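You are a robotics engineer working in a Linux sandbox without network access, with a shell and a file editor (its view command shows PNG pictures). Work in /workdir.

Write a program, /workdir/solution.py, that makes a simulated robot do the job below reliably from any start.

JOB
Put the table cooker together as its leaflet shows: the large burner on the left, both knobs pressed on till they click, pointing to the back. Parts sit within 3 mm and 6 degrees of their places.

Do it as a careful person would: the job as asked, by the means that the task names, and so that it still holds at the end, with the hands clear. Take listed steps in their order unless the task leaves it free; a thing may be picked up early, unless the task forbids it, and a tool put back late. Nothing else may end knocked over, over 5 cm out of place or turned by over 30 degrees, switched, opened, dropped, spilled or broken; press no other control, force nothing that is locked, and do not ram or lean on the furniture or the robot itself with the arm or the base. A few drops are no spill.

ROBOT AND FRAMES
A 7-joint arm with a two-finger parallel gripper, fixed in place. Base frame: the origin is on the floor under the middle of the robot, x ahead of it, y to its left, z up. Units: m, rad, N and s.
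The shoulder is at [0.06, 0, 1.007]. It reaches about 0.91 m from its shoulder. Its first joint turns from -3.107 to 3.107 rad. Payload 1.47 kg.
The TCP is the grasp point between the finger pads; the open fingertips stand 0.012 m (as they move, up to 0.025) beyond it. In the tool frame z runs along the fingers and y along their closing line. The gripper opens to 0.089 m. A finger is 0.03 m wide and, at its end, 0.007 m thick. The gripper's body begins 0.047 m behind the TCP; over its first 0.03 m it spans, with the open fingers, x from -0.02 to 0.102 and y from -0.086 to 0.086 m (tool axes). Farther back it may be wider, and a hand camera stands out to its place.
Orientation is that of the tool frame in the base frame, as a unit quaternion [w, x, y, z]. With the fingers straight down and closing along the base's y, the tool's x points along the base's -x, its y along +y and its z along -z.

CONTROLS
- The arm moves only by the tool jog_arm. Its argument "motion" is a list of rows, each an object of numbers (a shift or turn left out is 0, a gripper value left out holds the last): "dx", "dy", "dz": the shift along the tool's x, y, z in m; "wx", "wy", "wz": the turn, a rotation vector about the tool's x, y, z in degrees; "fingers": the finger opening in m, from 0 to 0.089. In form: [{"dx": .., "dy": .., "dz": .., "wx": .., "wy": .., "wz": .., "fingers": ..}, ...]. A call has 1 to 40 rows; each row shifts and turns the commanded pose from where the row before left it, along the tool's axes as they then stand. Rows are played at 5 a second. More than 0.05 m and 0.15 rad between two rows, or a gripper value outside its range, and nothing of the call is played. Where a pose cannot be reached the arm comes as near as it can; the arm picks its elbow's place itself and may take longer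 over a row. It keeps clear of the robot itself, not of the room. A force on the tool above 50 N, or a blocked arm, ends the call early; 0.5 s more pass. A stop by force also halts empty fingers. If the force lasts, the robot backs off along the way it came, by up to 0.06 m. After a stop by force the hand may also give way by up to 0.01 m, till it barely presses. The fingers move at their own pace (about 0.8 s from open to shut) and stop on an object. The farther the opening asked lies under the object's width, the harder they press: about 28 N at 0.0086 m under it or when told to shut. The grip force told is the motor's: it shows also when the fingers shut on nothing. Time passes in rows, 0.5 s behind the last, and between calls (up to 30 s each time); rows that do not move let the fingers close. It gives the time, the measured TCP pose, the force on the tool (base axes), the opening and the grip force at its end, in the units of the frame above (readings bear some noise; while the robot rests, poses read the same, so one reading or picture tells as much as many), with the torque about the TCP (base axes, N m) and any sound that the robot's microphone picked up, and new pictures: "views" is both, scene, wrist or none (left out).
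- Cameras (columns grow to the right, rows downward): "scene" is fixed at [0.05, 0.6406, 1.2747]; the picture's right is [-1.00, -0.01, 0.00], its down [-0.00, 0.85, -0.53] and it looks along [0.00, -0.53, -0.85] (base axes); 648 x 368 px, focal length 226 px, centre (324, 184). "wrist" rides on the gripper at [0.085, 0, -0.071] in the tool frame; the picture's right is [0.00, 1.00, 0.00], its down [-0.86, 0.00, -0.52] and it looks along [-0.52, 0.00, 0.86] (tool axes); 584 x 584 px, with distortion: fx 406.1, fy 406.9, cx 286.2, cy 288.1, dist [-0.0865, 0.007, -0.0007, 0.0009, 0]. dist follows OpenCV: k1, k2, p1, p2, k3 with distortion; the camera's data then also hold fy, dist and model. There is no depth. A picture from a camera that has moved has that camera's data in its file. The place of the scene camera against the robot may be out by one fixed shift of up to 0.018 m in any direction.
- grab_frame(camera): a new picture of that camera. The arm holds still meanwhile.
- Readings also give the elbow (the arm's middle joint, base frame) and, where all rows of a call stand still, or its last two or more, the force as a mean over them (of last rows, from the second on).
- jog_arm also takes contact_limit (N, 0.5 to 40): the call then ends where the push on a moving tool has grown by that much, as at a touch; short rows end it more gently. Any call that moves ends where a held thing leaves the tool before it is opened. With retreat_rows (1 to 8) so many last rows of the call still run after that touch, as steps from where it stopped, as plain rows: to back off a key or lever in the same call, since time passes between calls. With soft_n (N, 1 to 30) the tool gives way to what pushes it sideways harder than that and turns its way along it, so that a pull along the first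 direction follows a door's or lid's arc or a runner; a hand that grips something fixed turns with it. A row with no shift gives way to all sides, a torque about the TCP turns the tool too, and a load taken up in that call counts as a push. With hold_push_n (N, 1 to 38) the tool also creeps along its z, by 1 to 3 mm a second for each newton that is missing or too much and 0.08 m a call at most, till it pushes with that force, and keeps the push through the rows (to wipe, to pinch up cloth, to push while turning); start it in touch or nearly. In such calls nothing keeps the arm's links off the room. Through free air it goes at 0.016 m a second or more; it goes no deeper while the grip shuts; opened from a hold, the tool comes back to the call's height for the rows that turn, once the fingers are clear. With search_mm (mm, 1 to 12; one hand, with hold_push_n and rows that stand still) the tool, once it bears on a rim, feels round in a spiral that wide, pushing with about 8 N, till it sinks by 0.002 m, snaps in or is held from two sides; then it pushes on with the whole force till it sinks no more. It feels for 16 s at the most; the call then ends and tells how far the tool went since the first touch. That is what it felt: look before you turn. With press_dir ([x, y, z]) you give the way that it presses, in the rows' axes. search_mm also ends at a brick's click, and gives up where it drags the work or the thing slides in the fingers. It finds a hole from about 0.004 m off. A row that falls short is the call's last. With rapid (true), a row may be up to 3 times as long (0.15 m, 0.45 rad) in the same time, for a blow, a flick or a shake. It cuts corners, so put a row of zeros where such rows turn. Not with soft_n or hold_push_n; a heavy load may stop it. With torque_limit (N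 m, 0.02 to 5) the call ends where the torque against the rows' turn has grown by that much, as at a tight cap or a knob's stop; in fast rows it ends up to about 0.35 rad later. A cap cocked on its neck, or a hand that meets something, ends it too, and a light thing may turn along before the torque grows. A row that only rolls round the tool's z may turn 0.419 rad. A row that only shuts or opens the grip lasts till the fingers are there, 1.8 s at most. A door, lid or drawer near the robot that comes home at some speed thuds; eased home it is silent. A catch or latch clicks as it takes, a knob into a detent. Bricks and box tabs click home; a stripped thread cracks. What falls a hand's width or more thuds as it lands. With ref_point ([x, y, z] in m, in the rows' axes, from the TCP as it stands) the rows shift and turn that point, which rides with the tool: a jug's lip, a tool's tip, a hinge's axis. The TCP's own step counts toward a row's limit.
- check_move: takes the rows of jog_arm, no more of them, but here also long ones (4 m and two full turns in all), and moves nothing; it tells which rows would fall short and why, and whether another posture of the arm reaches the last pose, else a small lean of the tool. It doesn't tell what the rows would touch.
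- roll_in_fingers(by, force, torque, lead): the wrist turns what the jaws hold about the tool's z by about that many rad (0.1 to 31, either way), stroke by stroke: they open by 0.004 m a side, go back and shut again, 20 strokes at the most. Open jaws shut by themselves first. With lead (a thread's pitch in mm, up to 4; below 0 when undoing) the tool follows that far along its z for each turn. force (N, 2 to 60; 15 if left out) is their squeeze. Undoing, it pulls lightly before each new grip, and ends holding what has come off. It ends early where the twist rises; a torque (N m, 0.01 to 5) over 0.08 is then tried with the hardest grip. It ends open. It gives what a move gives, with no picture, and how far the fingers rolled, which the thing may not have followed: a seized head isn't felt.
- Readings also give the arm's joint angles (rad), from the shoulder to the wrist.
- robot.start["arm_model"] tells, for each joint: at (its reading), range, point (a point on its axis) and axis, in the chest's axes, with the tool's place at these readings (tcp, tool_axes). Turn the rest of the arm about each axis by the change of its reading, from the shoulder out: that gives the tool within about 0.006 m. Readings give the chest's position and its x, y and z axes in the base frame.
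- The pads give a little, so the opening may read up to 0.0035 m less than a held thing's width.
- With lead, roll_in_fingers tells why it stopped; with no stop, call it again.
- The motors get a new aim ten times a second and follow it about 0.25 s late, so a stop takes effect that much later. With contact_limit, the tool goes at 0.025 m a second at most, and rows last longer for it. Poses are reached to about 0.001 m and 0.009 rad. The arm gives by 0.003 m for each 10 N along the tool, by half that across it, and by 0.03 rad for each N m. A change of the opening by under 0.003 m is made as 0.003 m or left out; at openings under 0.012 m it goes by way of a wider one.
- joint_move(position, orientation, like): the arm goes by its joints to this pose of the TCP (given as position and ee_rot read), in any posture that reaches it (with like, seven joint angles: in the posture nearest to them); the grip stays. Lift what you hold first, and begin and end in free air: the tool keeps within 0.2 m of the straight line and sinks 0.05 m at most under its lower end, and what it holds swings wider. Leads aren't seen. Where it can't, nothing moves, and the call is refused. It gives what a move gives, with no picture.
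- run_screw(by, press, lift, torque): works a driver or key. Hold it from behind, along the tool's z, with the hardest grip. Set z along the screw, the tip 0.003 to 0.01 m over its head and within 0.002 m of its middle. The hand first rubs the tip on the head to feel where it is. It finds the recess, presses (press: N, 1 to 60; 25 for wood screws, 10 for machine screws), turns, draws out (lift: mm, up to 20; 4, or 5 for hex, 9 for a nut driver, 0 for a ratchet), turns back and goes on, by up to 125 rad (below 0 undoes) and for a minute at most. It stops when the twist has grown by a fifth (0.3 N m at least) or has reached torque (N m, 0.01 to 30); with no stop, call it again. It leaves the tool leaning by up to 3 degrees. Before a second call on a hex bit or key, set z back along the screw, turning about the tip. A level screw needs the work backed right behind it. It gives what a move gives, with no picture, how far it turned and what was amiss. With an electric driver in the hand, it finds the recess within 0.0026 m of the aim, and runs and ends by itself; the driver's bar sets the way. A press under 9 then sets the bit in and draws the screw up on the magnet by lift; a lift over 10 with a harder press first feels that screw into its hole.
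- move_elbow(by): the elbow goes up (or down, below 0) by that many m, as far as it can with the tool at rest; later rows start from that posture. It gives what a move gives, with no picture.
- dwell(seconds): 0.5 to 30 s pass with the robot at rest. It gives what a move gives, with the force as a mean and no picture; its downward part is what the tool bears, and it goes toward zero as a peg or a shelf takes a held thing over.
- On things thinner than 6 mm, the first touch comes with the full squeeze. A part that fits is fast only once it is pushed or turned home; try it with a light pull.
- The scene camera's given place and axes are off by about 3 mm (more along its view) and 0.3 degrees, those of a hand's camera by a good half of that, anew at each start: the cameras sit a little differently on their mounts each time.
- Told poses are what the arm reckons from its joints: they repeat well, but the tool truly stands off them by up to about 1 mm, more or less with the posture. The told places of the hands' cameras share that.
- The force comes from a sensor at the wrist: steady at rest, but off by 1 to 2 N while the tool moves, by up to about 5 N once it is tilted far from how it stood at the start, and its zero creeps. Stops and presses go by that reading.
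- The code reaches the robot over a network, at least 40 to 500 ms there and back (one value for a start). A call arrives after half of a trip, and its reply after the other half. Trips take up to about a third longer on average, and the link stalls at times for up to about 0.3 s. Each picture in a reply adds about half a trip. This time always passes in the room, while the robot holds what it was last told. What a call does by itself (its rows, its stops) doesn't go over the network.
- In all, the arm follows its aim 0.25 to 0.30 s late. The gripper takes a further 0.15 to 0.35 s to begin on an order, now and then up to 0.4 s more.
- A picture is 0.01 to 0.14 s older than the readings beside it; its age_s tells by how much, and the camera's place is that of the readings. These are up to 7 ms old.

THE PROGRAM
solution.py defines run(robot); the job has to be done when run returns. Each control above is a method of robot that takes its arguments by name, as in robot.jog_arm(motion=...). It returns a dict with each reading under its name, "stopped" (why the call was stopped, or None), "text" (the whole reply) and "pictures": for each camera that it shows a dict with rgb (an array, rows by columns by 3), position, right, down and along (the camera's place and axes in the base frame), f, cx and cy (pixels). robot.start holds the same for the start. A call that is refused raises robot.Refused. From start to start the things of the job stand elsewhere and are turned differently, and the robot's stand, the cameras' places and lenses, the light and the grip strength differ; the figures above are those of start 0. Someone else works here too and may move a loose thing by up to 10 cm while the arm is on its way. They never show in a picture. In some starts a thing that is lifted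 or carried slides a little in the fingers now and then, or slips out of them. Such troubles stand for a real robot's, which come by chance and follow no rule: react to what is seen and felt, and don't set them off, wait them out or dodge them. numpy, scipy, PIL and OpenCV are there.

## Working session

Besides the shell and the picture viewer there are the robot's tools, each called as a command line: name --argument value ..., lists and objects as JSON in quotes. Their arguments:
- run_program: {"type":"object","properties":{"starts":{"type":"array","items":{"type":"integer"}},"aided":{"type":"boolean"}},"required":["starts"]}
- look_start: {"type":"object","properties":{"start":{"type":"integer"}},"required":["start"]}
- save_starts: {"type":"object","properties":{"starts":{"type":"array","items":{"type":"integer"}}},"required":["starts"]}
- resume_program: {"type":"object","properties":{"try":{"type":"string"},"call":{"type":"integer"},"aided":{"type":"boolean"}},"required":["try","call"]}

Start 0 reads:
clock: 0.0
position: [0.2361, 0.3349, 1.0249]
ee_rot: [0.001, 0.0, 1.0, 0.0]
wrist_force: [0.0, 0.0, 0.0]
torque: [0.0, 0.0, 0.0]
finger_gap: 0.0888
gripper_force: 0.0
joint angles: [1.063, -0.339, 0.021, 2.215, 0.005, 1.265, -2.061]
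elbow: [0.0361, -0.0411, 1.3009]
chest position: [-0.0, -0.0001, 1.0069]
chest axes: [[1.0, 0.0002, 0.0], [-0.0002, 1.0, 0.0], [0.0, 0.0, 1.0]]
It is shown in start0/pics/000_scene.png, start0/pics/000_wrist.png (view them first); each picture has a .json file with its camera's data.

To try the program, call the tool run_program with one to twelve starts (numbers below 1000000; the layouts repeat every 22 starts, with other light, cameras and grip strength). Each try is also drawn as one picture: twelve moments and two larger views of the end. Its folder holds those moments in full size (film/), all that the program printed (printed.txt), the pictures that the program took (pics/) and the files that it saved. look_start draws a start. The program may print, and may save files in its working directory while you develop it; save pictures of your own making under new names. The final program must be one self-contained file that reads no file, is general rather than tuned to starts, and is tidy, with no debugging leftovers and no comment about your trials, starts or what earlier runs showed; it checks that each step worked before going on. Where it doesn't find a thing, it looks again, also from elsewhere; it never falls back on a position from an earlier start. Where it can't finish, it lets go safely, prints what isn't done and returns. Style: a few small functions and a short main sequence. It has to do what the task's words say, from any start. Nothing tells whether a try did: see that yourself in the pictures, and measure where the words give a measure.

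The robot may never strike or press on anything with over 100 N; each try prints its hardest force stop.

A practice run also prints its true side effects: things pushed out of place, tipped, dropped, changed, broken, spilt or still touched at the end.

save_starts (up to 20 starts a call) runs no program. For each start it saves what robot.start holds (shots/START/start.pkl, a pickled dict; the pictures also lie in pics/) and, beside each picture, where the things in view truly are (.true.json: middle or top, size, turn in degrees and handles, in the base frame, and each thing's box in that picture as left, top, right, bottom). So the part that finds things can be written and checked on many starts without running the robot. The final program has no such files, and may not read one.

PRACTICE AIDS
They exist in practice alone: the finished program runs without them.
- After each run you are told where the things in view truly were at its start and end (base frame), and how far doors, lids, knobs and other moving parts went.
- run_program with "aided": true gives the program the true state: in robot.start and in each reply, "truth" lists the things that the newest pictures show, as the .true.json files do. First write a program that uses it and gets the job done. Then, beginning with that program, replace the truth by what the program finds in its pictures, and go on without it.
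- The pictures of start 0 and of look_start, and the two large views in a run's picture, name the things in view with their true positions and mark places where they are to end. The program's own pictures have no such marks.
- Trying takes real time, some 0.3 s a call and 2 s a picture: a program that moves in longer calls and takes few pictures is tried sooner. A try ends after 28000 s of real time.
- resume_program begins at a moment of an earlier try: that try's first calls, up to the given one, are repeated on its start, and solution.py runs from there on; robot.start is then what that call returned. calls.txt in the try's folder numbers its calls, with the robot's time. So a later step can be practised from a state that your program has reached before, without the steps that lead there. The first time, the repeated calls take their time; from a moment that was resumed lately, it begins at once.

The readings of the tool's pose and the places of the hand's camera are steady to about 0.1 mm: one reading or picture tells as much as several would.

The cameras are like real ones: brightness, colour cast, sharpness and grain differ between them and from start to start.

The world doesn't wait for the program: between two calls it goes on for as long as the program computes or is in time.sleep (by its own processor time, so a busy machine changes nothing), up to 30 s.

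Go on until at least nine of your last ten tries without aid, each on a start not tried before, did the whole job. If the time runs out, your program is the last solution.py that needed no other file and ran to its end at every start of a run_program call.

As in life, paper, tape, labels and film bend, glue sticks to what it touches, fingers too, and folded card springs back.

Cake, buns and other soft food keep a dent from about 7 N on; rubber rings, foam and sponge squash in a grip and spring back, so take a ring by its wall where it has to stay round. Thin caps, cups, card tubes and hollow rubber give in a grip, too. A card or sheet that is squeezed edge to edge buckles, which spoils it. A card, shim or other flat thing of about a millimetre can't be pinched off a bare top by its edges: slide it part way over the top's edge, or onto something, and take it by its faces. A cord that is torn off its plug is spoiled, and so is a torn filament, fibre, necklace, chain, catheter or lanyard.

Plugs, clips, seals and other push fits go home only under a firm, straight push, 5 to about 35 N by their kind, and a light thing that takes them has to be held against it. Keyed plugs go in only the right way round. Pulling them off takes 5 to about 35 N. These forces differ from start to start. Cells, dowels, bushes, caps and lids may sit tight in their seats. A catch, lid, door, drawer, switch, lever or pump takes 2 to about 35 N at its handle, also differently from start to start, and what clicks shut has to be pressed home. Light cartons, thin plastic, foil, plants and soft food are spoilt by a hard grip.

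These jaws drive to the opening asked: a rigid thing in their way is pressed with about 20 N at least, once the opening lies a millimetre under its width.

```bash
cd /workdir; ls -laR . | head -50; cat start0/pics/*.json; nproc; python3 -c "import cv2, numpy, scipy; print(cv2.__version__, numpy.__version__, scipy.__version__)"
```

```text
.:
total 16
drwxr-xr-x  4 agent agent 4096 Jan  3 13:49 .
drwxr-xr-x 22 root  root  4096 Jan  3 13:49 ..
drwxr-xr-x  2 agent agent 4096 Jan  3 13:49 pics
drwxr-xr-x  3 agent agent 4096 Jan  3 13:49 start0

./pics:
total 8
drwxr-xr-x 2 agent agent 4096 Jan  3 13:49 .
drwxr-xr-x 4 agent agent 4096 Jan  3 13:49 ..

./start0:
total 12
drwxr-xr-x 3 agent agent 4096 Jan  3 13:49 .
drwxr-xr-x 4 agent agent 4096 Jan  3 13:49 ..
drwxr-xr-x 2 agent agent 4096 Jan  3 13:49 pics

./start0/pics:
total 852
drwxr-xr-x 2 agent agent   4096 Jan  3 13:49 .
drwxr-xr-x 3 agent agent   4096 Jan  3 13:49 ..
-rw-r--r-- 1 agent agent    194 Jan  1  1970 000_scene.json
-rw-r--r-- 1 agent agent 380625 Jan  1  1970 000_scene.png
-rw-r--r-- 1 agent agent    275 Jan  1  1970 000_wrist.json
-rw-r--r-- 1 agent agent 471319 Jan  1  1970 000_wrist.png
{"position": [0.05, 0.6406, 1.2747], "right": [-1.0, -0.0055, 0.0], "down": [-0.0047, 0.8509, -0.5253], "along": [0.0029, -0.5253, -0.8509], "f": 225.9, "cx": 324.0, "cy": 184.0, "age_s": 0.023}{"position": [0.1504, 0.3356, 1.0962], "right": [-0.0001, 1.0, -0.0015], "down": [0.8557, 0.0009, 0.5174], "along": [0.5174, -0.0013, -0.8557], "f": 406.1, "cx": 286.2, "cy": 288.1, "fy": 406.9, "dist": [-0.0865, 0.007, -0.0007, 0.0009, 0], "model": "radial", "age_s": 0.051}2
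4.12.0 2.3.5 1.16.1
```

View /workdir/start0/pics/000_scene.png

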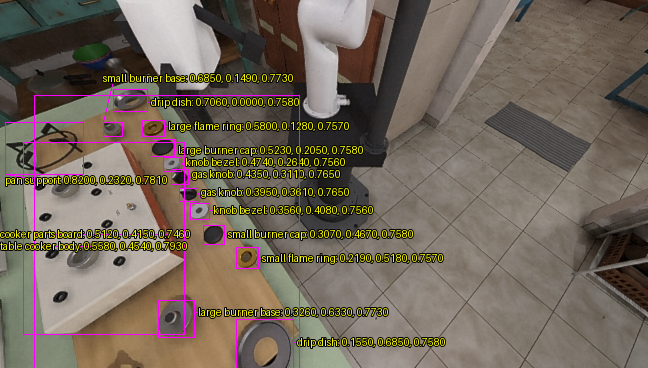

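View /workdir/start0/pics/000_wrist.png

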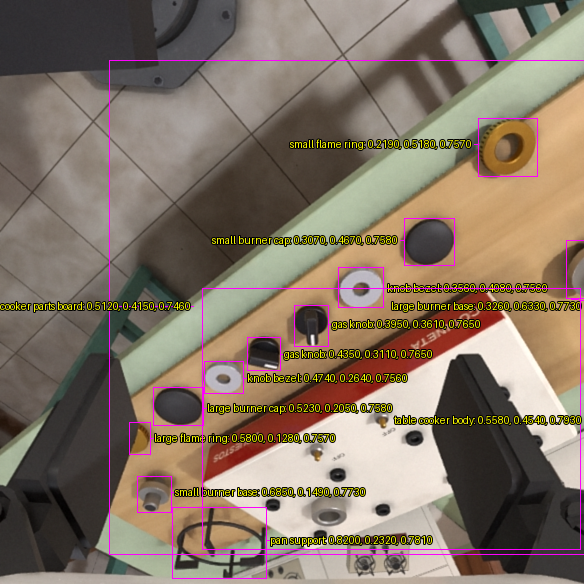

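save_starts --starts '[0,1,2,3,4,5,6,7,8,9,10,11,12,13,14,15,16,17,18,19]'

```text
shots/0: start.pkl, pics/000_scene.true.json, pics/000_wrist.true.json
shots/1: start.pkl, pics/000_scene.true.json, pics/000_wrist.true.json
shots/2: start.pkl, pics/000_scene.true.json, pics/000_wrist.true.json
shots/3: start.pkl, pics/000_scene.true.json, pics/000_wrist.true.json
shots/4: start.pkl, pics/000_scene.true.json, pics/000_wrist.true.json
shots/5: start.pkl, pics/000_scene.true.json, pics/000_wrist.true.json
shots/6: start.pkl, pics/000_scene.true.json, pics/000_wrist.true.json
shots/7: start.pkl, pics/000_scene.true.json, pics/000_wrist.true.json
shots/8: start.pkl, pics/000_scene.true.json, pics/000_wrist.true.json
shots/9: start.pkl, pics/000_scene.true.json, pics/000_wrist.true.json
shots/10: start.pkl, pics/000_scene.true.json, pics/000_wrist.true.json
shots/11: start.pkl, pics/000_scene.true.json, pics/000_wrist.true.json
shots/12: start.pkl, pics/000_scene.true.json, pics/000_wrist.true.json
shots/13: start.pkl, pics/000_scene.true.json, pics/000_wrist.true.json
shots/14: start.pkl, pics/000_scene.true.json, pics/000_wrist.true.json
shots/15: start.pkl, pics/000_scene.true.json, pics/000_wrist.true.json
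shots/16: start.pkl, pics/000_scene.true.json, pics/000_wrist.true.json
shots/17: start.pkl, pics/000_scene.true.json, pics/000_wrist.true.json
shots/18: start.pkl, pics/000_scene.true.json, pics/000_wrist.true.json
shots/19: start.pkl, pics/000_scene.true.json, pics/000_wrist.true.json
```

save_starts --starts '[20,21]'

```text
shots/20: start.pkl, pics/000_scene.true.json, pics/000_wrist.true.json
shots/21: start.pkl, pics/000_scene.true.json, pics/000_wrist.true.json
```

look_start --start 1

```text
clock: 0.0
position: [0.4326, 0.173, 1.025]
ee_rot: [0.0, 0.0, 1.0, 0.0]
wrist_force: [0.0, 0.0, 0.0]
torque: [0.0, 0.0, 0.0]
finger_gap: 0.0888
gripper_force: 0.0
joint angles: [1.506, -0.407, -0.916, 2.1, -0.33, 1.311, -2.423]
elbow: [0.0961, -0.0889, 1.289]
chest position: [0.0001, -0.0, 1.0071]
chest axes: [[1.0, -0.0003, 0.0], [0.0003, 1.0, 0.0], [0.0, 0.0, 1.0]]
pictures: runs/003_start1/pics/000_scene.png, runs/003_start1/pics/000_wrist.png
```

```bash
cd /workdir; ls -R shots/0; cat shots/0/pics/000_scene.true.json; echo; cat shots/0/pics/000_wrist.true.json; python3 -c "
import pickle
d=pickle.load(open('shots/0/start.pkl','rb'))
for k,v in d.items():
    if k!='pictures': print(k, v)
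for k,v in d['pictures'].items(): print(k, {a:(b if a!='rgb' else b.shape) for a,b in v.items()})
"
```

```text
shots/0:
pics
start.pkl

shots/0/pics:
000_scene.json
000_scene.png
000_scene.true.json
000_wrist.json
000_wrist.png
000_wrist.true.json
{"time_s": 0.0, "things": [{"name": "drip dish", "centre": [0.155, 0.685, 0.758], "size": [0.101, 0.101, 0.013], "yaw": 86.0, "tilt": 0, "foot_top_z": [0.752, 0.765], "box": [236, 319, 293, 368]}, {"name": "large burner base", "centre": [0.326, 0.633, 0.773], "size": [0.058, 0.058, 0.041], "yaw": 131.0, "tilt": 0, "foot_top_z": [0.752, 0.793], "box": [158, 300, 194, 337]}, {"name": "large flame ring", "centre": [0.58, 0.128, 0.757], "size": [0.058, 0.055, 0.01], "yaw": -50.0, "tilt": 0, "foot_top_z": [0.752, 0.762], "box": [142, 120, 164, 136]}, {"name": "large burner cap", "centre": [0.523, 0.205, 0.758], "size": [0.058, 0.057, 0.012], "yaw": -50.0, "tilt": 0, "foot_top_z": [0.752, 0.763], "box": [151, 139, 174, 156]}, {"name": "knob bezel", "centre": [0.356, 0.408, 0.756], "size": [0.042, 0.042, 0.008], "yaw": -50.0, "tilt": 0, "foot_top_z": [0.752, 0.76], "box": [190, 203, 209, 219]}, {"name": "drip dish", "centre": [0.706, 0.0, 0.758], "size": [0.101, 0.101, 0.013], "yaw": 90.0, "tilt": 0, "foot_top_z": [0.752, 0.765], "box": [113, 89, 147, 111]}, {"name": "small burner base", "centre": [0.685, 0.149, 0.773], "size": [0.044, 0.044, 0.041], "yaw": 77.0, "tilt": 0, "foot_top_z": [0.752, 0.793], "box": [103, 122, 122, 136]}, {"name": "small flame ring", "centre": [0.219, 0.518, 0.757], "size": [0.044, 0.042, 0.01], "yaw": 61.0, "tilt": 0, "foot_top_z": [0.752, 0.762], "box": [236, 247, 258, 268]}, {"name": "small burner cap", "centre": [0.307, 0.467, 0.758], "size": [0.044, 0.043, 0.012], "yaw": -50.0, "tilt": 0, "foot_top_z":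 [0.752, 0.763], "box": [203, 225, 224, 244]}, {"name": "pan support", "centre": [0.82, 0.232, 0.781], "size": [0.146, 0.146, 0.058], "yaw": -36.0, "tilt": 0, "foot_top_z": [0.752, 0.81], "box": [5, 122, 83, 174]}, {"name": "knob bezel", "centre": [0.474, 0.264, 0.756], "size": [0.042, 0.042, 0.008], "yaw": -50.0, "tilt": 0, "foot_top_z": [0.752, 0.76], "box": [163, 157, 181, 171]}, {"name": "gas knob", "centre": [0.395, 0.361, 0.765], "size": [0.034, 0.034, 0.026], "yaw": -85.0, "tilt": 0, "foot_top_z": [0.752, 0.778], "box": [179, 188, 197, 201]}, {"name": "gas knob", "centre": [0.435, 0.311, 0.765], "size": [0.034, 0.034, 0.026], "yaw": -15.0, "tilt": 0, "foot_top_z": [0.752, 0.778], "box": [171, 169, 188, 184]}, {"name": "cooker parts board", "centre": [0.512, 0.415, 0.746], "size": [0.9, 0.335, 0.012], "yaw": -50.0, "tilt": 0, "foot_top_z": [0.74, 0.752], "box": [34, 95, 299, 368]}, {"name": "table cooker body", "centre": [0.558, 0.454, 0.793], "size": [0.38, 0.231, 0.082], "yaw": -50.0, "tilt": 0, "foot_top_z": [0.752, 0.834], "box": [23, 142, 184, 334]}]}
{"time_s": 0.0, "things": [{"name": "drip dish", "centre": [0.155, 0.685, 0.758], "size": [0.101, 0.101, 0.013], "yaw": 86.0, "tilt": 0, "foot_top_z": [0.752, 0.765]}, {"name": "large burner base", "centre": [0.326, 0.633, 0.773], "size": [0.058, 0.058, 0.041], "yaw": 131.0, "tilt": 0, "foot_top_z": [0.752, 0.793], "box": [566, 240, 601, 298]}, {"name": "large flame ring", "centre": [0.58, 0.128, 0.757], "size": [0.058, 0.055, 0.01], "yaw": -50.0, "tilt": 0, "foot_top_z": [0.752, 0.762], "box": [129, 422, 150, 454]}, {"name": "large burner cap", "centre": [0.523, 0.205, 0.758], "size": [0.058, 0.057, 0.012], "yaw": -50.0, "tilt": 0, "foot_top_z": [0.752, 0.763], "box": [153, 387, 203, 425]}, {"name": "knob bezel",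 "centre": [0.356, 0.408, 0.756], "size": [0.042, 0.042, 0.008], "yaw": -50.0, "tilt": 0, "foot_top_z": [0.752, 0.76], "box": [338, 267, 383, 307]}, {"name": "drip dish", "centre": [0.706, 0.0, 0.758], "size": [0.101, 0.101, 0.013], "yaw": 90.0, "tilt": 0, "foot_top_z": [0.752, 0.765]}, {"name": "small burner base", "centre": [0.685, 0.149, 0.773], "size": [0.044, 0.044, 0.041], "yaw": 77.0, "tilt": 0, "foot_top_z": [0.752, 0.793], "box": [137, 476, 171, 512]}, {"name": "small flame ring", "centre": [0.219, 0.518, 0.757], "size": [0.044, 0.042, 0.01], "yaw": 61.0, "tilt": 0, "foot_top_z": [0.752, 0.762], "box": [478, 118, 537, 176]}, {"name": "small burner cap", "centre": [0.307, 0.467, 0.758], "size": [0.044, 0.043, 0.012], "yaw": -50.0, "tilt": 0, "foot_top_z": [0.752, 0.763], "box": [404, 218, 454, 265]}, {"name": "pan support", "centre": [0.82, 0.232, 0.781], "size": [0.146, 0.146, 0.058], "yaw": -36.0, "tilt": 0, "foot_top_z": [0.752, 0.81], "box": [172, 507, 266, 578]}, {"name": "knob bezel", "centre": [0.474, 0.264, 0.756], "size": [0.042, 0.042, 0.008], "yaw": -50.0, "tilt": 0, "foot_top_z": [0.752, 0.76], "box": [204, 361, 243, 393]}, {"name": "gas knob", "centre": [0.395, 0.361, 0.765], "size": [0.034, 0.034, 0.026], "yaw": -85.0, "tilt": 0, "foot_top_z": [0.752, 0.778], "box": [294, 305, 328, 346]}, {"name": "gas knob", "centre": [0.435, 0.311, 0.765], "size": [0.034, 0.034, 0.026], "yaw": -15.0, "tilt": 0, "foot_top_z": [0.752, 0.778], "box": [247, 337, 280, 370]}, {"name": "cooker parts board", "centre": [0.512, 0.415, 0.746], "size": [0.9, 0.335, 0.012], "yaw": -50.0, "tilt": 0, "foot_top_z": [0.74, 0.752], "box": [109, 60, 593, 554]}, {"name": "table cooker body", "centre": [0.558, 0.454, 0.793], "size": [0.38, 0.231, 0.082], "yaw": -50.0, "tilt": 0, "foot_top_z":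 [0.752, 0.834], "box": [202, 288, 580, 549]}]}stopped None
text clock: 0.0
position: [0.2361, 0.3349, 1.0249]
ee_rot: [0.001, 0.0, 1.0, 0.0]
wrist_force: [0.0, 0.0, 0.0]
torque: [0.0, 0.0, 0.0]
finger_gap: 0.0888
gripper_force: 0.0
joint angles: [1.063, -0.339, 0.021, 2.215, 0.005, 1.265, -2.061]
elbow: [0.0361, -0.0411, 1.3009]
chest position: [-0.0, -0.0001, 1.0069]
chest axes: [[1.0, 0.0002, 0.0], [-0.0002, 1.0, 0.0], [0.0, 0.0, 1.0]]
clock 0.0
position [0.2361, 0.3349, 1.0249]
ee_rot [0.001, 0.0, 1.0, 0.0]
wrist_force [0.0, 0.0, 0.0]
torque [0.0, 0.0, 0.0]
finger_gap 0.0888
gripper_force 0.0
joint angles [1.063, -0.339, 0.021, 2.215, 0.005, 1.265, -2.061]
elbow [0.0361, -0.0411, 1.3009]
chest position [-0.0, -0.0001, 1.0069]
chest axes [[1.0, 0.0002, 0.0], [-0.0002, 1.0, 0.0], [0.0, 0.0, 1.0]]
arm_model {'at': [1.06273, -0.33842, 0.02112, 2.21465, 0.00593, 1.26484, -2.06071], 'range': [[-3.05433, 3.05433], [-2.02458, 2.05949], [-3.05433, 3.05433], [-0.05236, 3.15905], [-3.05433, 3.05433], [-1.65806, 3.10669], [-3.05433, 3.05433]], 'point': [[0.06, 0.0, 0.0], [0.06, 0.0, 0.0], [0.0127, -0.085, 0.2764], [0.0358, -0.0412, 0.2938], [0.2001, 0.2678, 0.2647], [0.2001, 0.2678, 0.2647], [0.236, 0.3349, 0.1677]], 'axis': [[0.0, 0.0, 1.0], [-0.8737, 0.4864, 0.0], [-0.1615, -0.29, 0.9433], [-0.8832, 0.4689, -0.007], [0.449, 0.8414, -0.3008], [-0.8824, 0.4705, -0.0013], [0.0014, -0.0002, -1.0]], 'slides': [False, False, False, False, False, False, False], 'tcp': [0.2362, 0.3348, 0.0179], 'tool_axes': [[-1.0, 0.0, -0.0014], [0.0, 1.0, -0.0002], [0.0014, -0.0002, -1.0]]}
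scene {'position': array([0.05  , 0.6406, 1.2747]), 'right': array([-1.    , -0.0055,  0.    ]), 'down': array([-0.0047,  0.8509, -0.5253]), 'along': array([ 0.0029, -0.5253, -0.8509]), 'f': 225.9, 'cx': 324.0, 'cy': 184.0, 'age_s': 0.023, 'rgb': (368, 648, 3)}
wrist {'position': array([0.1504, 0.3356, 1.0962]), 'right': array([-1.0e-04,  1.0e+00, -1.5e-03]), 'down': array([0.8557, 0.0009, 0.5174]), 'along': array([ 0.5174, -0.0013, -0.8557]), 'f': 406.1, 'cx': 286.2, 'cy': 288.1, 'fy': 406.9, 'dist': array([-0.0865,  0.007 , -0.0007,  0.0009,  0.    ]), 'model': 'radial', 'age_s': 0.051, 'rgb': (584, 584, 3)}
```

View /workdir/runs/003_start1/pics/000_scene.png

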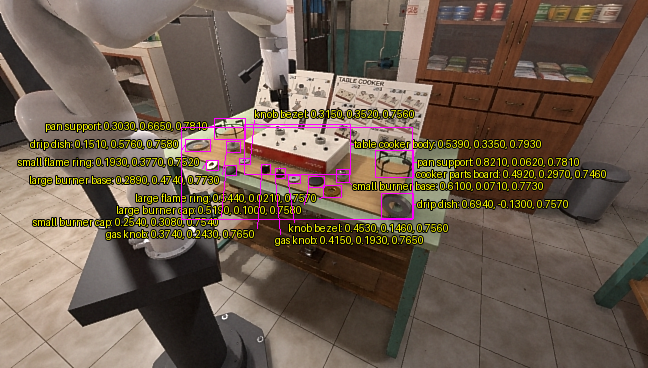

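View /workdir/runs/003_start1/pics/000_wrist.png

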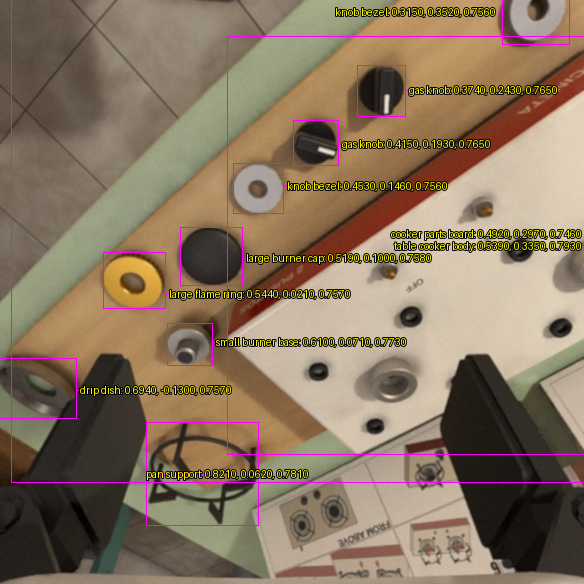

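```bash
cd /workdir; cat > tab.py <<'E'
import json,pickle,numpy as np
for s in range(22):
    T={}
    L=[]
    for c in ['scene','wrist']:
        for t in json.load(open(f'shots/{s}/pics/000_{c}.true.json'))['things']:
            k=(t['name'],tuple(t['centre']))
            if k not in T: T[k]=t
    L=list(T.values())
    b=[t for t in L if t['name']=='table cooker body'][0]
    d=pickle.load(open(f'shots/{s}/start.pkl','rb'))
    print('== start',s,'body',b['centre'],b['yaw'],b['size'],'tcp',d['position'],d['ee_rot'],'scenecam',d['pictures']['scene']['position'],d['pictures']['scene']['f'],d['pictures']['scene']['rgb'].shape,'wf',d['pictures']['wrist']['f'],d['pictures']['wrist']['rgb'].shape,'chest',d['chest position'])
    a=np.radians(b['yaw']);R=np.array([[np.cos(a),np.sin(a)],[-np.sin(a),np.cos(a)]])
    for t in sorted(L,key=lambda t:t['name']):
        if t is b: continue
        p=R@(np.array(t['centre'][:2])-b['centre'][:2])
        print('   %-20s %7.3f %7.3f z %.3f %.3f yaw %5.0f tilt %s size %s r=%.2f'%(t['name'],*p,*t['foot_top_z'],(t['yaw']-b['yaw']+180)%360-180,t['tilt'],t['size'],np.hypot(t['centre'][0]-.06,t['centre'][1])), {k:v for k,v in t.items() if k not in ('name','centre','size','yaw','tilt','foot_top_z','box')} or '')
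E
python3 tab.py > tab.txt; head -150 tab.txt
```

```text
== start 0 body [0.558, 0.454, 0.793] -50.0 [0.38, 0.231, 0.082] tcp [0.2361, 0.3349, 1.0249] [0.001, 0.0, 1.0, 0.0] scenecam [0.05   0.6406 1.2747] 225.9 (368, 648, 3) wf 406.1 (584, 584, 3) chest [-0.0, -0.0001, 1.0069]
   cooker parts board     0.000  -0.060 z 0.740 0.752 yaw     0 tilt 0 size [0.9, 0.335, 0.012] r=0.61 
   drip dish             -0.436  -0.160 z 0.752 0.765 yaw   136 tilt 0 size [0.101, 0.101, 0.013] r=0.69 
   drip dish              0.443  -0.178 z 0.752 0.765 yaw   140 tilt 0 size [0.101, 0.101, 0.013] r=0.65 
   gas knob              -0.034  -0.185 z 0.752 0.778 yaw   -35 tilt 0 size [0.034, 0.034, 0.026] r=0.49 
   gas knob               0.030  -0.186 z 0.752 0.778 yaw    35 tilt 0 size [0.034, 0.034, 0.026] r=0.49 
   knob bezel            -0.095  -0.184 z 0.752 0.760 yaw     0 tilt 0 size [0.042, 0.042, 0.008] r=0.50 
   knob bezel             0.092  -0.186 z 0.752 0.760 yaw     0 tilt 0 size [0.042, 0.042, 0.008] r=0.49 
   large burner base     -0.286  -0.063 z 0.752 0.793 yaw  -179 tilt 0 size [0.058, 0.058, 0.041] r=0.69 
   large burner cap       0.168  -0.187 z 0.752 0.763 yaw     0 tilt 0 size [0.058, 0.057, 0.012] r=0.51 
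   large flame ring       0.264  -0.193 z 0.752 0.762 yaw     0 tilt 0 size [0.058, 0.055, 0.01] r=0.54 
   pan support            0.338   0.058 z 0.752 0.810 yaw    14 tilt 0 size [0.146, 0.146, 0.058] r=0.79 
   small burner base      0.315  -0.099 z 0.752 0.793 yaw   127 tilt 0 size [0.044, 0.044, 0.041] r=0.64 
   small burner cap      -0.171  -0.184 z 0.752 0.763 yaw     0 tilt 0 size [0.044, 0.043, 0.012] r=0.53 
   small flame ring      -0.267  -0.219 z 0.752 0.762 yaw   111 tilt 0 size [0.044, 0.042, 0.01] r=0.54 
== start 1 body [0.539, 0.335, 0.793] -51.0 [0.38, 0.231, 0.082] tcp [0.4326, 0.173, 1.025] [0.0, 0.0, 1.0, 0.0] scenecam [ 0.226  -0.6362  1.2802] 267.5 (368, 648, 3) wf 406.1 (584, 584, 3) chest [0.0001, -0.0, 1.0071]
   cooker parts board    -0.000  -0.060 z 0.740 0.752 yaw     0 tilt 0 size [0.9, 0.335, 0.012] r=0.52 
   drip dish             -0.431  -0.150 z 0.752 0.765 yaw   115 tilt 0 size [0.101, 0.101, 0.013] r=0.58 
   drip dish              0.459  -0.172 z 0.734 0.779 yaw  -136 tilt 13 size [0.101, 0.101, 0.013] r=0.65 
   gas knob              -0.032  -0.186 z 0.752 0.778 yaw   -35 tilt 0 size [0.034, 0.034, 0.026] r=0.40 
   gas knob               0.032  -0.186 z 0.752 0.778 yaw    35 tilt 0 size [0.034, 0.034, 0.026] r=0.40 
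   knob bezel            -0.154  -0.163 z 0.752 0.760 yaw   -98 tilt 0 size [0.042, 0.042, 0.008] r=0.43 
   knob bezel             0.093  -0.186 z 0.752 0.760 yaw     0 tilt 0 size [0.042, 0.042, 0.008] r=0.42 
   large burner base     -0.265  -0.107 z 0.752 0.793 yaw     0 tilt 0 size [0.058, 0.058, 0.041] r=0.53 
   large burner cap       0.170  -0.163 z 0.752 0.763 yaw    -3 tilt 0 size [0.058, 0.057, 0.012] r=0.47 
   large flame ring       0.247  -0.194 z 0.752 0.762 yaw   -98 tilt 0 size [0.058, 0.055, 0.01] r=0.48 
   pan support           -0.405   0.024 z 0.752 0.810 yaw  -160 tilt 0 size [0.146, 0.146, 0.058] r=0.71 
   pan support            0.390   0.047 z 0.752 0.810 yaw   113 tilt 0 size [0.146, 0.146, 0.058] r=0.76 
   small burner base      0.250  -0.111 z 0.752 0.793 yaw   -55 tilt 0 size [0.044, 0.044, 0.041] r=0.55 
   small burner cap      -0.158  -0.238 z 0.736 0.771 yaw   152 tilt 24 size [0.044, 0.043, 0.012] r=0.36 
   small flame ring      -0.250  -0.242 z 0.737 0.767 yaw   -65 tilt 21 size [0.044, 0.042, 0.01] r=0.40 Traceback (most recent call last):
  File "/workdir/tab.py", line 10, in <module>
    b=[t for t in L if t['name']=='table cooker body'][0]
      ~~~~~~~~~~~~~~~~~~~~~~~~~~~~~~~~~~~~~~~~~~~~~~~~^^^
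IndexError: list index out of range
```

```bash
cd /workdir; grep == tab.txt; python3 -c "
import cv2,numpy as np
for c,n,w in (('scene',3,(648,368)),('wrist',5,(400,400))):
    ims=[cv2.resize(cv2.imread(f'shots/{s}/pics/000_{c}.png'),w) for s in range(22)]
    for i,im in enumerate(ims): cv2.putText(im,str(i),(5,25),0,1,(0,255,255),2)
    while len(ims)%n: ims.append(ims[0]*0)
    M=np.vstack([np.hstack(ims[i:i+n]) for i in range(0,len(ims),n)])
    if c=='scene':
        cv2.imwrite('m_scene_a.png',M[:368*4]);cv2.imwrite('m_scene_b.png',M[368*4:])
    else: cv2.imwrite(f'm_{c}.png',M)
"
```

```text
== start 0 body [0.558, 0.454, 0.793] -50.0 [0.38, 0.231, 0.082] tcp [0.2361, 0.3349, 1.0249] [0.001, 0.0, 1.0, 0.0] scenecam [0.05   0.6406 1.2747] 225.9 (368, 648, 3) wf 406.1 (584, 584, 3) chest [-0.0, -0.0001, 1.0069]
== start 1 body [0.539, 0.335, 0.793] -51.0 [0.38, 0.231, 0.082] tcp [0.4326, 0.173, 1.025] [0.0, 0.0, 1.0, 0.0] scenecam [ 0.226  -0.6362  1.2802] 267.5 (368, 648, 3) wf 406.1 (584, 584, 3) chest [0.0001, -0.0, 1.0071]
```

```bash
cd /workdir; sed -i "s/    b=\[t for t in L if t\['name'\]=='table cooker body'\]\[0\]/    b=[t for t in L if t['name']=='table cooker body']\n    if not b: print('== start',s,'NO BODY',[(t['name'],t['centre']) for t in L]); continue\n    b=b[0]/" tab.py; python3 tab.py > tab.txt; grep == tab.txt | cut -c1-330
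```

```text
== start 0 body [0.558, 0.454, 0.793] -50.0 [0.38, 0.231, 0.082] tcp [0.2361, 0.3349, 1.0249] [0.001, 0.0, 1.0, 0.0] scenecam [0.05   0.6406 1.2747] 225.9 (368, 648, 3) wf 406.1 (584, 584, 3) chest [-0.0, -0.0001, 1.0069]
== start 1 body [0.539, 0.335, 0.793] -51.0 [0.38, 0.231, 0.082] tcp [0.4326, 0.173, 1.025] [0.0, 0.0, 1.0, 0.0] scenecam [ 0.226  -0.6362  1.2802] 267.5 (368, 648, 3) wf 406.1 (584, 584, 3) chest [0.0001, -0.0, 1.0071]
== start 2 NO BODY [('drip dish', [0.178, 0.694, 0.758]), ('large burner base', [0.281, 0.557, 0.773]), ('large flame ring', [0.582, 0.139, 0.757]), ('large burner cap', [0.515, 0.193, 0.758]), ('pan support', [0.39, 0.723, 0.781]), ('knob bezel', [0.365, 0.41, 0.756]), ('drip dish', [0.751, 0.014, 0.757]), ('small burner base',
== start 3 NO BODY [('drip dish', [0.047, 0.636, 0.758]), ('large burner base', [0.2, 0.549, 0.773]), ('large flame ring', [0.55, 0.142, 0.757]), ('large burner cap', [0.48, 0.207, 0.758]), ('pan support', [0.239, 0.759, 0.781]), ('knob bezel', [0.28, 0.377, 0.756]), ('drip dish', [0.69, 0.115, 0.758]), ('small burner base', [0.
== start 4 NO BODY [('drip dish', [0.206, 0.657, 0.758]), ('large burner base', [0.281, 0.565, 0.773]), ('large flame ring', [0.611, 0.142, 0.757]), ('large burner cap', [0.544, 0.21, 0.758]), ('pan support', [0.282, 0.794, 0.775]), ('knob bezel', [0.319, 0.445, 0.756]), ('drip dish', [0.737, 0.106, 0.758]), ('small burner base'
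== start 5 body [0.644, 0.063, 0.793] -85.0 [0.38, 0.231, 0.082] tcp [0.3908, 0.018, 1.1028] [0.0, 0.0, 1.0, 0.0] scenecam [0.4063 0.497  1.2734] 197.3 (368, 648, 3) wf 406.1 (584, 584, 3) chest [0.0001, 0.0001, 1.0068]
== start 6 body [0.622, 0.09, 0.793] -85.0 [0.38, 0.231, 0.082] tcp [0.4115, 0.1235, 1.0336] [0.0, 0.0, 1.0, 0.0] scenecam [0.0641 0.6473 1.2791] 211.7 (368, 648, 3) wf 406.1 (584, 584, 3) chest [-0.0001, -0.0, 1.0071]
== start 7 body [0.454, 0.485, 0.793] -38.0 [0.38, 0.231, 0.082] tcp [0.2377, 0.3673, 1.0308] [0.0, 0.0, 1.0, 0.0] scenecam [0.3992 0.6461 1.4324] 252.8 (368, 648, 3) wf 406.1 (584, 584, 3) chest [-0.0001, 0.0001, 1.007]
== start 8 body [0.649, 0.086, 0.793] -87.0 [0.38, 0.231, 0.082] tcp [0.3607, 0.0381, 1.1095] [0.001, 0.0, 1.0, -0.001] scenecam [0.0602 0.4915 1.4378] 224.7 (368, 648, 3) wf 406.1 (584, 584, 3) chest [0.0, 0.0, 1.0068]
== start 9 body [0.465, 0.44, 0.793] -51.0 [0.38, 0.231, 0.082] tcp [0.2173, 0.3098, 1.0332] [0.0, 0.0, 1.0, -0.001] scenecam [0.399  0.4978 1.4321] 241.0 (368, 648, 3) wf 406.1 (584, 584, 3) chest [0.0001, -0.0001, 1.0071]
== start 10 NO BODY [('drip dish', [0.175, 0.694, 0.757]), ('large burner base', [0.331, 0.573, 0.773]), ('large flame ring', [0.593, 0.092, 0.757]), ('large burner cap', [0.575, 0.201, 0.758]), ('pan support', [0.369, 0.786, 0.775]), ('knob bezel', [0.385, 0.391, 0.756]), ('drip dish', [0.738, -0.025, 0.758]), ('small burner ba
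== start 11 body [0.606, 0.318, 0.793] -52.0 [0.38, 0.231, 0.082] tcp [0.4064, 0.3156, 1.0291] [0.0, -0.001, 1.0, -0.001] scenecam [ 0.392  -0.6363  1.2814] 201.0 (368, 648, 3) wf 406.1 (584, 584, 3) chest [0.0, -0.0002, 1.0069]
== start 12 NO BODY [('drip dish', [0.087, 0.684, 0.758]), ('large burner base', [0.232, 0.589, 0.773]), ('large flame ring', [0.584, 0.199, 0.757]), ('large burner cap', [0.465, 0.207, 0.758]), ('pan support', [0.252, 0.748, 0.781]), ('knob bezel', [0.295, 0.41, 0.756]), ('drip dish', [0.711, 0.023, 0.754]), ('small burner base
== start 13 NO BODY [('drip dish', [0.143, 0.54, 0.758]), ('large burner base', [0.316, 0.461, 0.773]), ('large flame ring', [0.598, -0.008, 0.757]), ('large burner cap', [0.55, 0.077, 0.758]), ('pan support', [0.403, 0.596, 0.781]), ('knob bezel', [0.361, 0.277, 0.756]), ('drip dish', [0.71, -0.115, 0.758]), ('small burner base
== start 14 NO BODY [('drip dish', [0.448, 0.536, 0.758]), ('large burner base', [0.562, 0.391, 0.773]), ('large flame ring', [0.53, -0.152, 0.757]), ('large burner cap', [0.524, -0.072, 0.758]), ('pan support', [0.711, 0.443, 0.781]), ('knob bezel', [0.465, 0.246, 0.756]), ('drip dish', [0.563, -0.361, 0.756]), ('small burner b
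== start 15 NO BODY [('drip dish', [0.138, 0.681, 0.758]), ('large burner base', [0.3, 0.593, 0.773]), ('large flame ring', [0.618, 0.16, 0.757]), ('large burner cap', [0.554, 0.231, 0.758]), ('pan support', [0.286, 0.793, 0.775]), ('knob bezel', [0.367, 0.415, 0.756]), ('drip dish', [0.712, 0.078, 0.758]), ('small burner base',
== start 16 body [0.547, 0.341, 0.793] -47.0 [0.38, 0.231, 0.082] tcp [0.3726, 0.12, 1.1199] [0.0, 0.0, 1.0, 0.0] scenecam [0.2181 0.642  1.4339] 205.0 (368, 648, 3) wf 406.1 (584, 584, 3) chest [0.0, -0.0, 1.007]
== start 17 body [0.455, 0.462, 0.793] -47.0 [0.38, 0.231, 0.082] tcp [0.4354, 0.2431, 1.0377] [0.0, 0.0, 1.0, 0.0] scenecam [ 0.3944 -0.6359  1.4403] 242.7 (368, 648, 3) wf 406.1 (584, 584, 3) chest [-0.0001, 0.0, 1.007]
== start 18 body [0.579, 0.455, 0.793] -46.0 [0.38, 0.231, 0.082] tcp [0.2849, 0.4496, 1.0515] [0.0, 0.001, 1.0, 0.0] scenecam [ 0.4119 -0.4875  1.285 ] 197.3 (368, 648, 3) wf 406.1 (584, 584, 3) chest [0.0, 0.0003, 1.0068]
== start 19 body [0.572, 0.403, 0.793] -50.0 [0.38, 0.231, 0.082] tcp [0.2383, 0.3164, 1.024] [0.001, 0.0, 1.0, 0.0] scenecam [0.3973 0.4976 1.4324] 245.9 (368, 648, 3) wf 406.1 (584, 584, 3) chest [0.0, -0.0, 1.0069]
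== start 20 body [0.641, 0.348, 0.793] -51.0 [0.38, 0.231, 0.082] tcp [0.3345, 0.3711, 1.1212] [0.0, 0.0, 1.0, 0.0] scenecam [ 0.2297 -0.4902  1.4384] 261.3 (368, 648, 3) wf 406.1 (584, 584, 3) chest [-0.0001, -0.0001, 1.0071]
== start 21 body [0.501, 0.443, 0.793] -41.0 [0.38, 0.231, 0.082] tcp [0.4083, 0.2622, 1.0433] [0.0, 0.0, 1.0, 0.0] scenecam [0.2247 0.6472 1.4329] 237.1 (368, 648, 3) wf 406.1 (584, 584, 3) chest [-0.0002, 0.0, 1.007]
```

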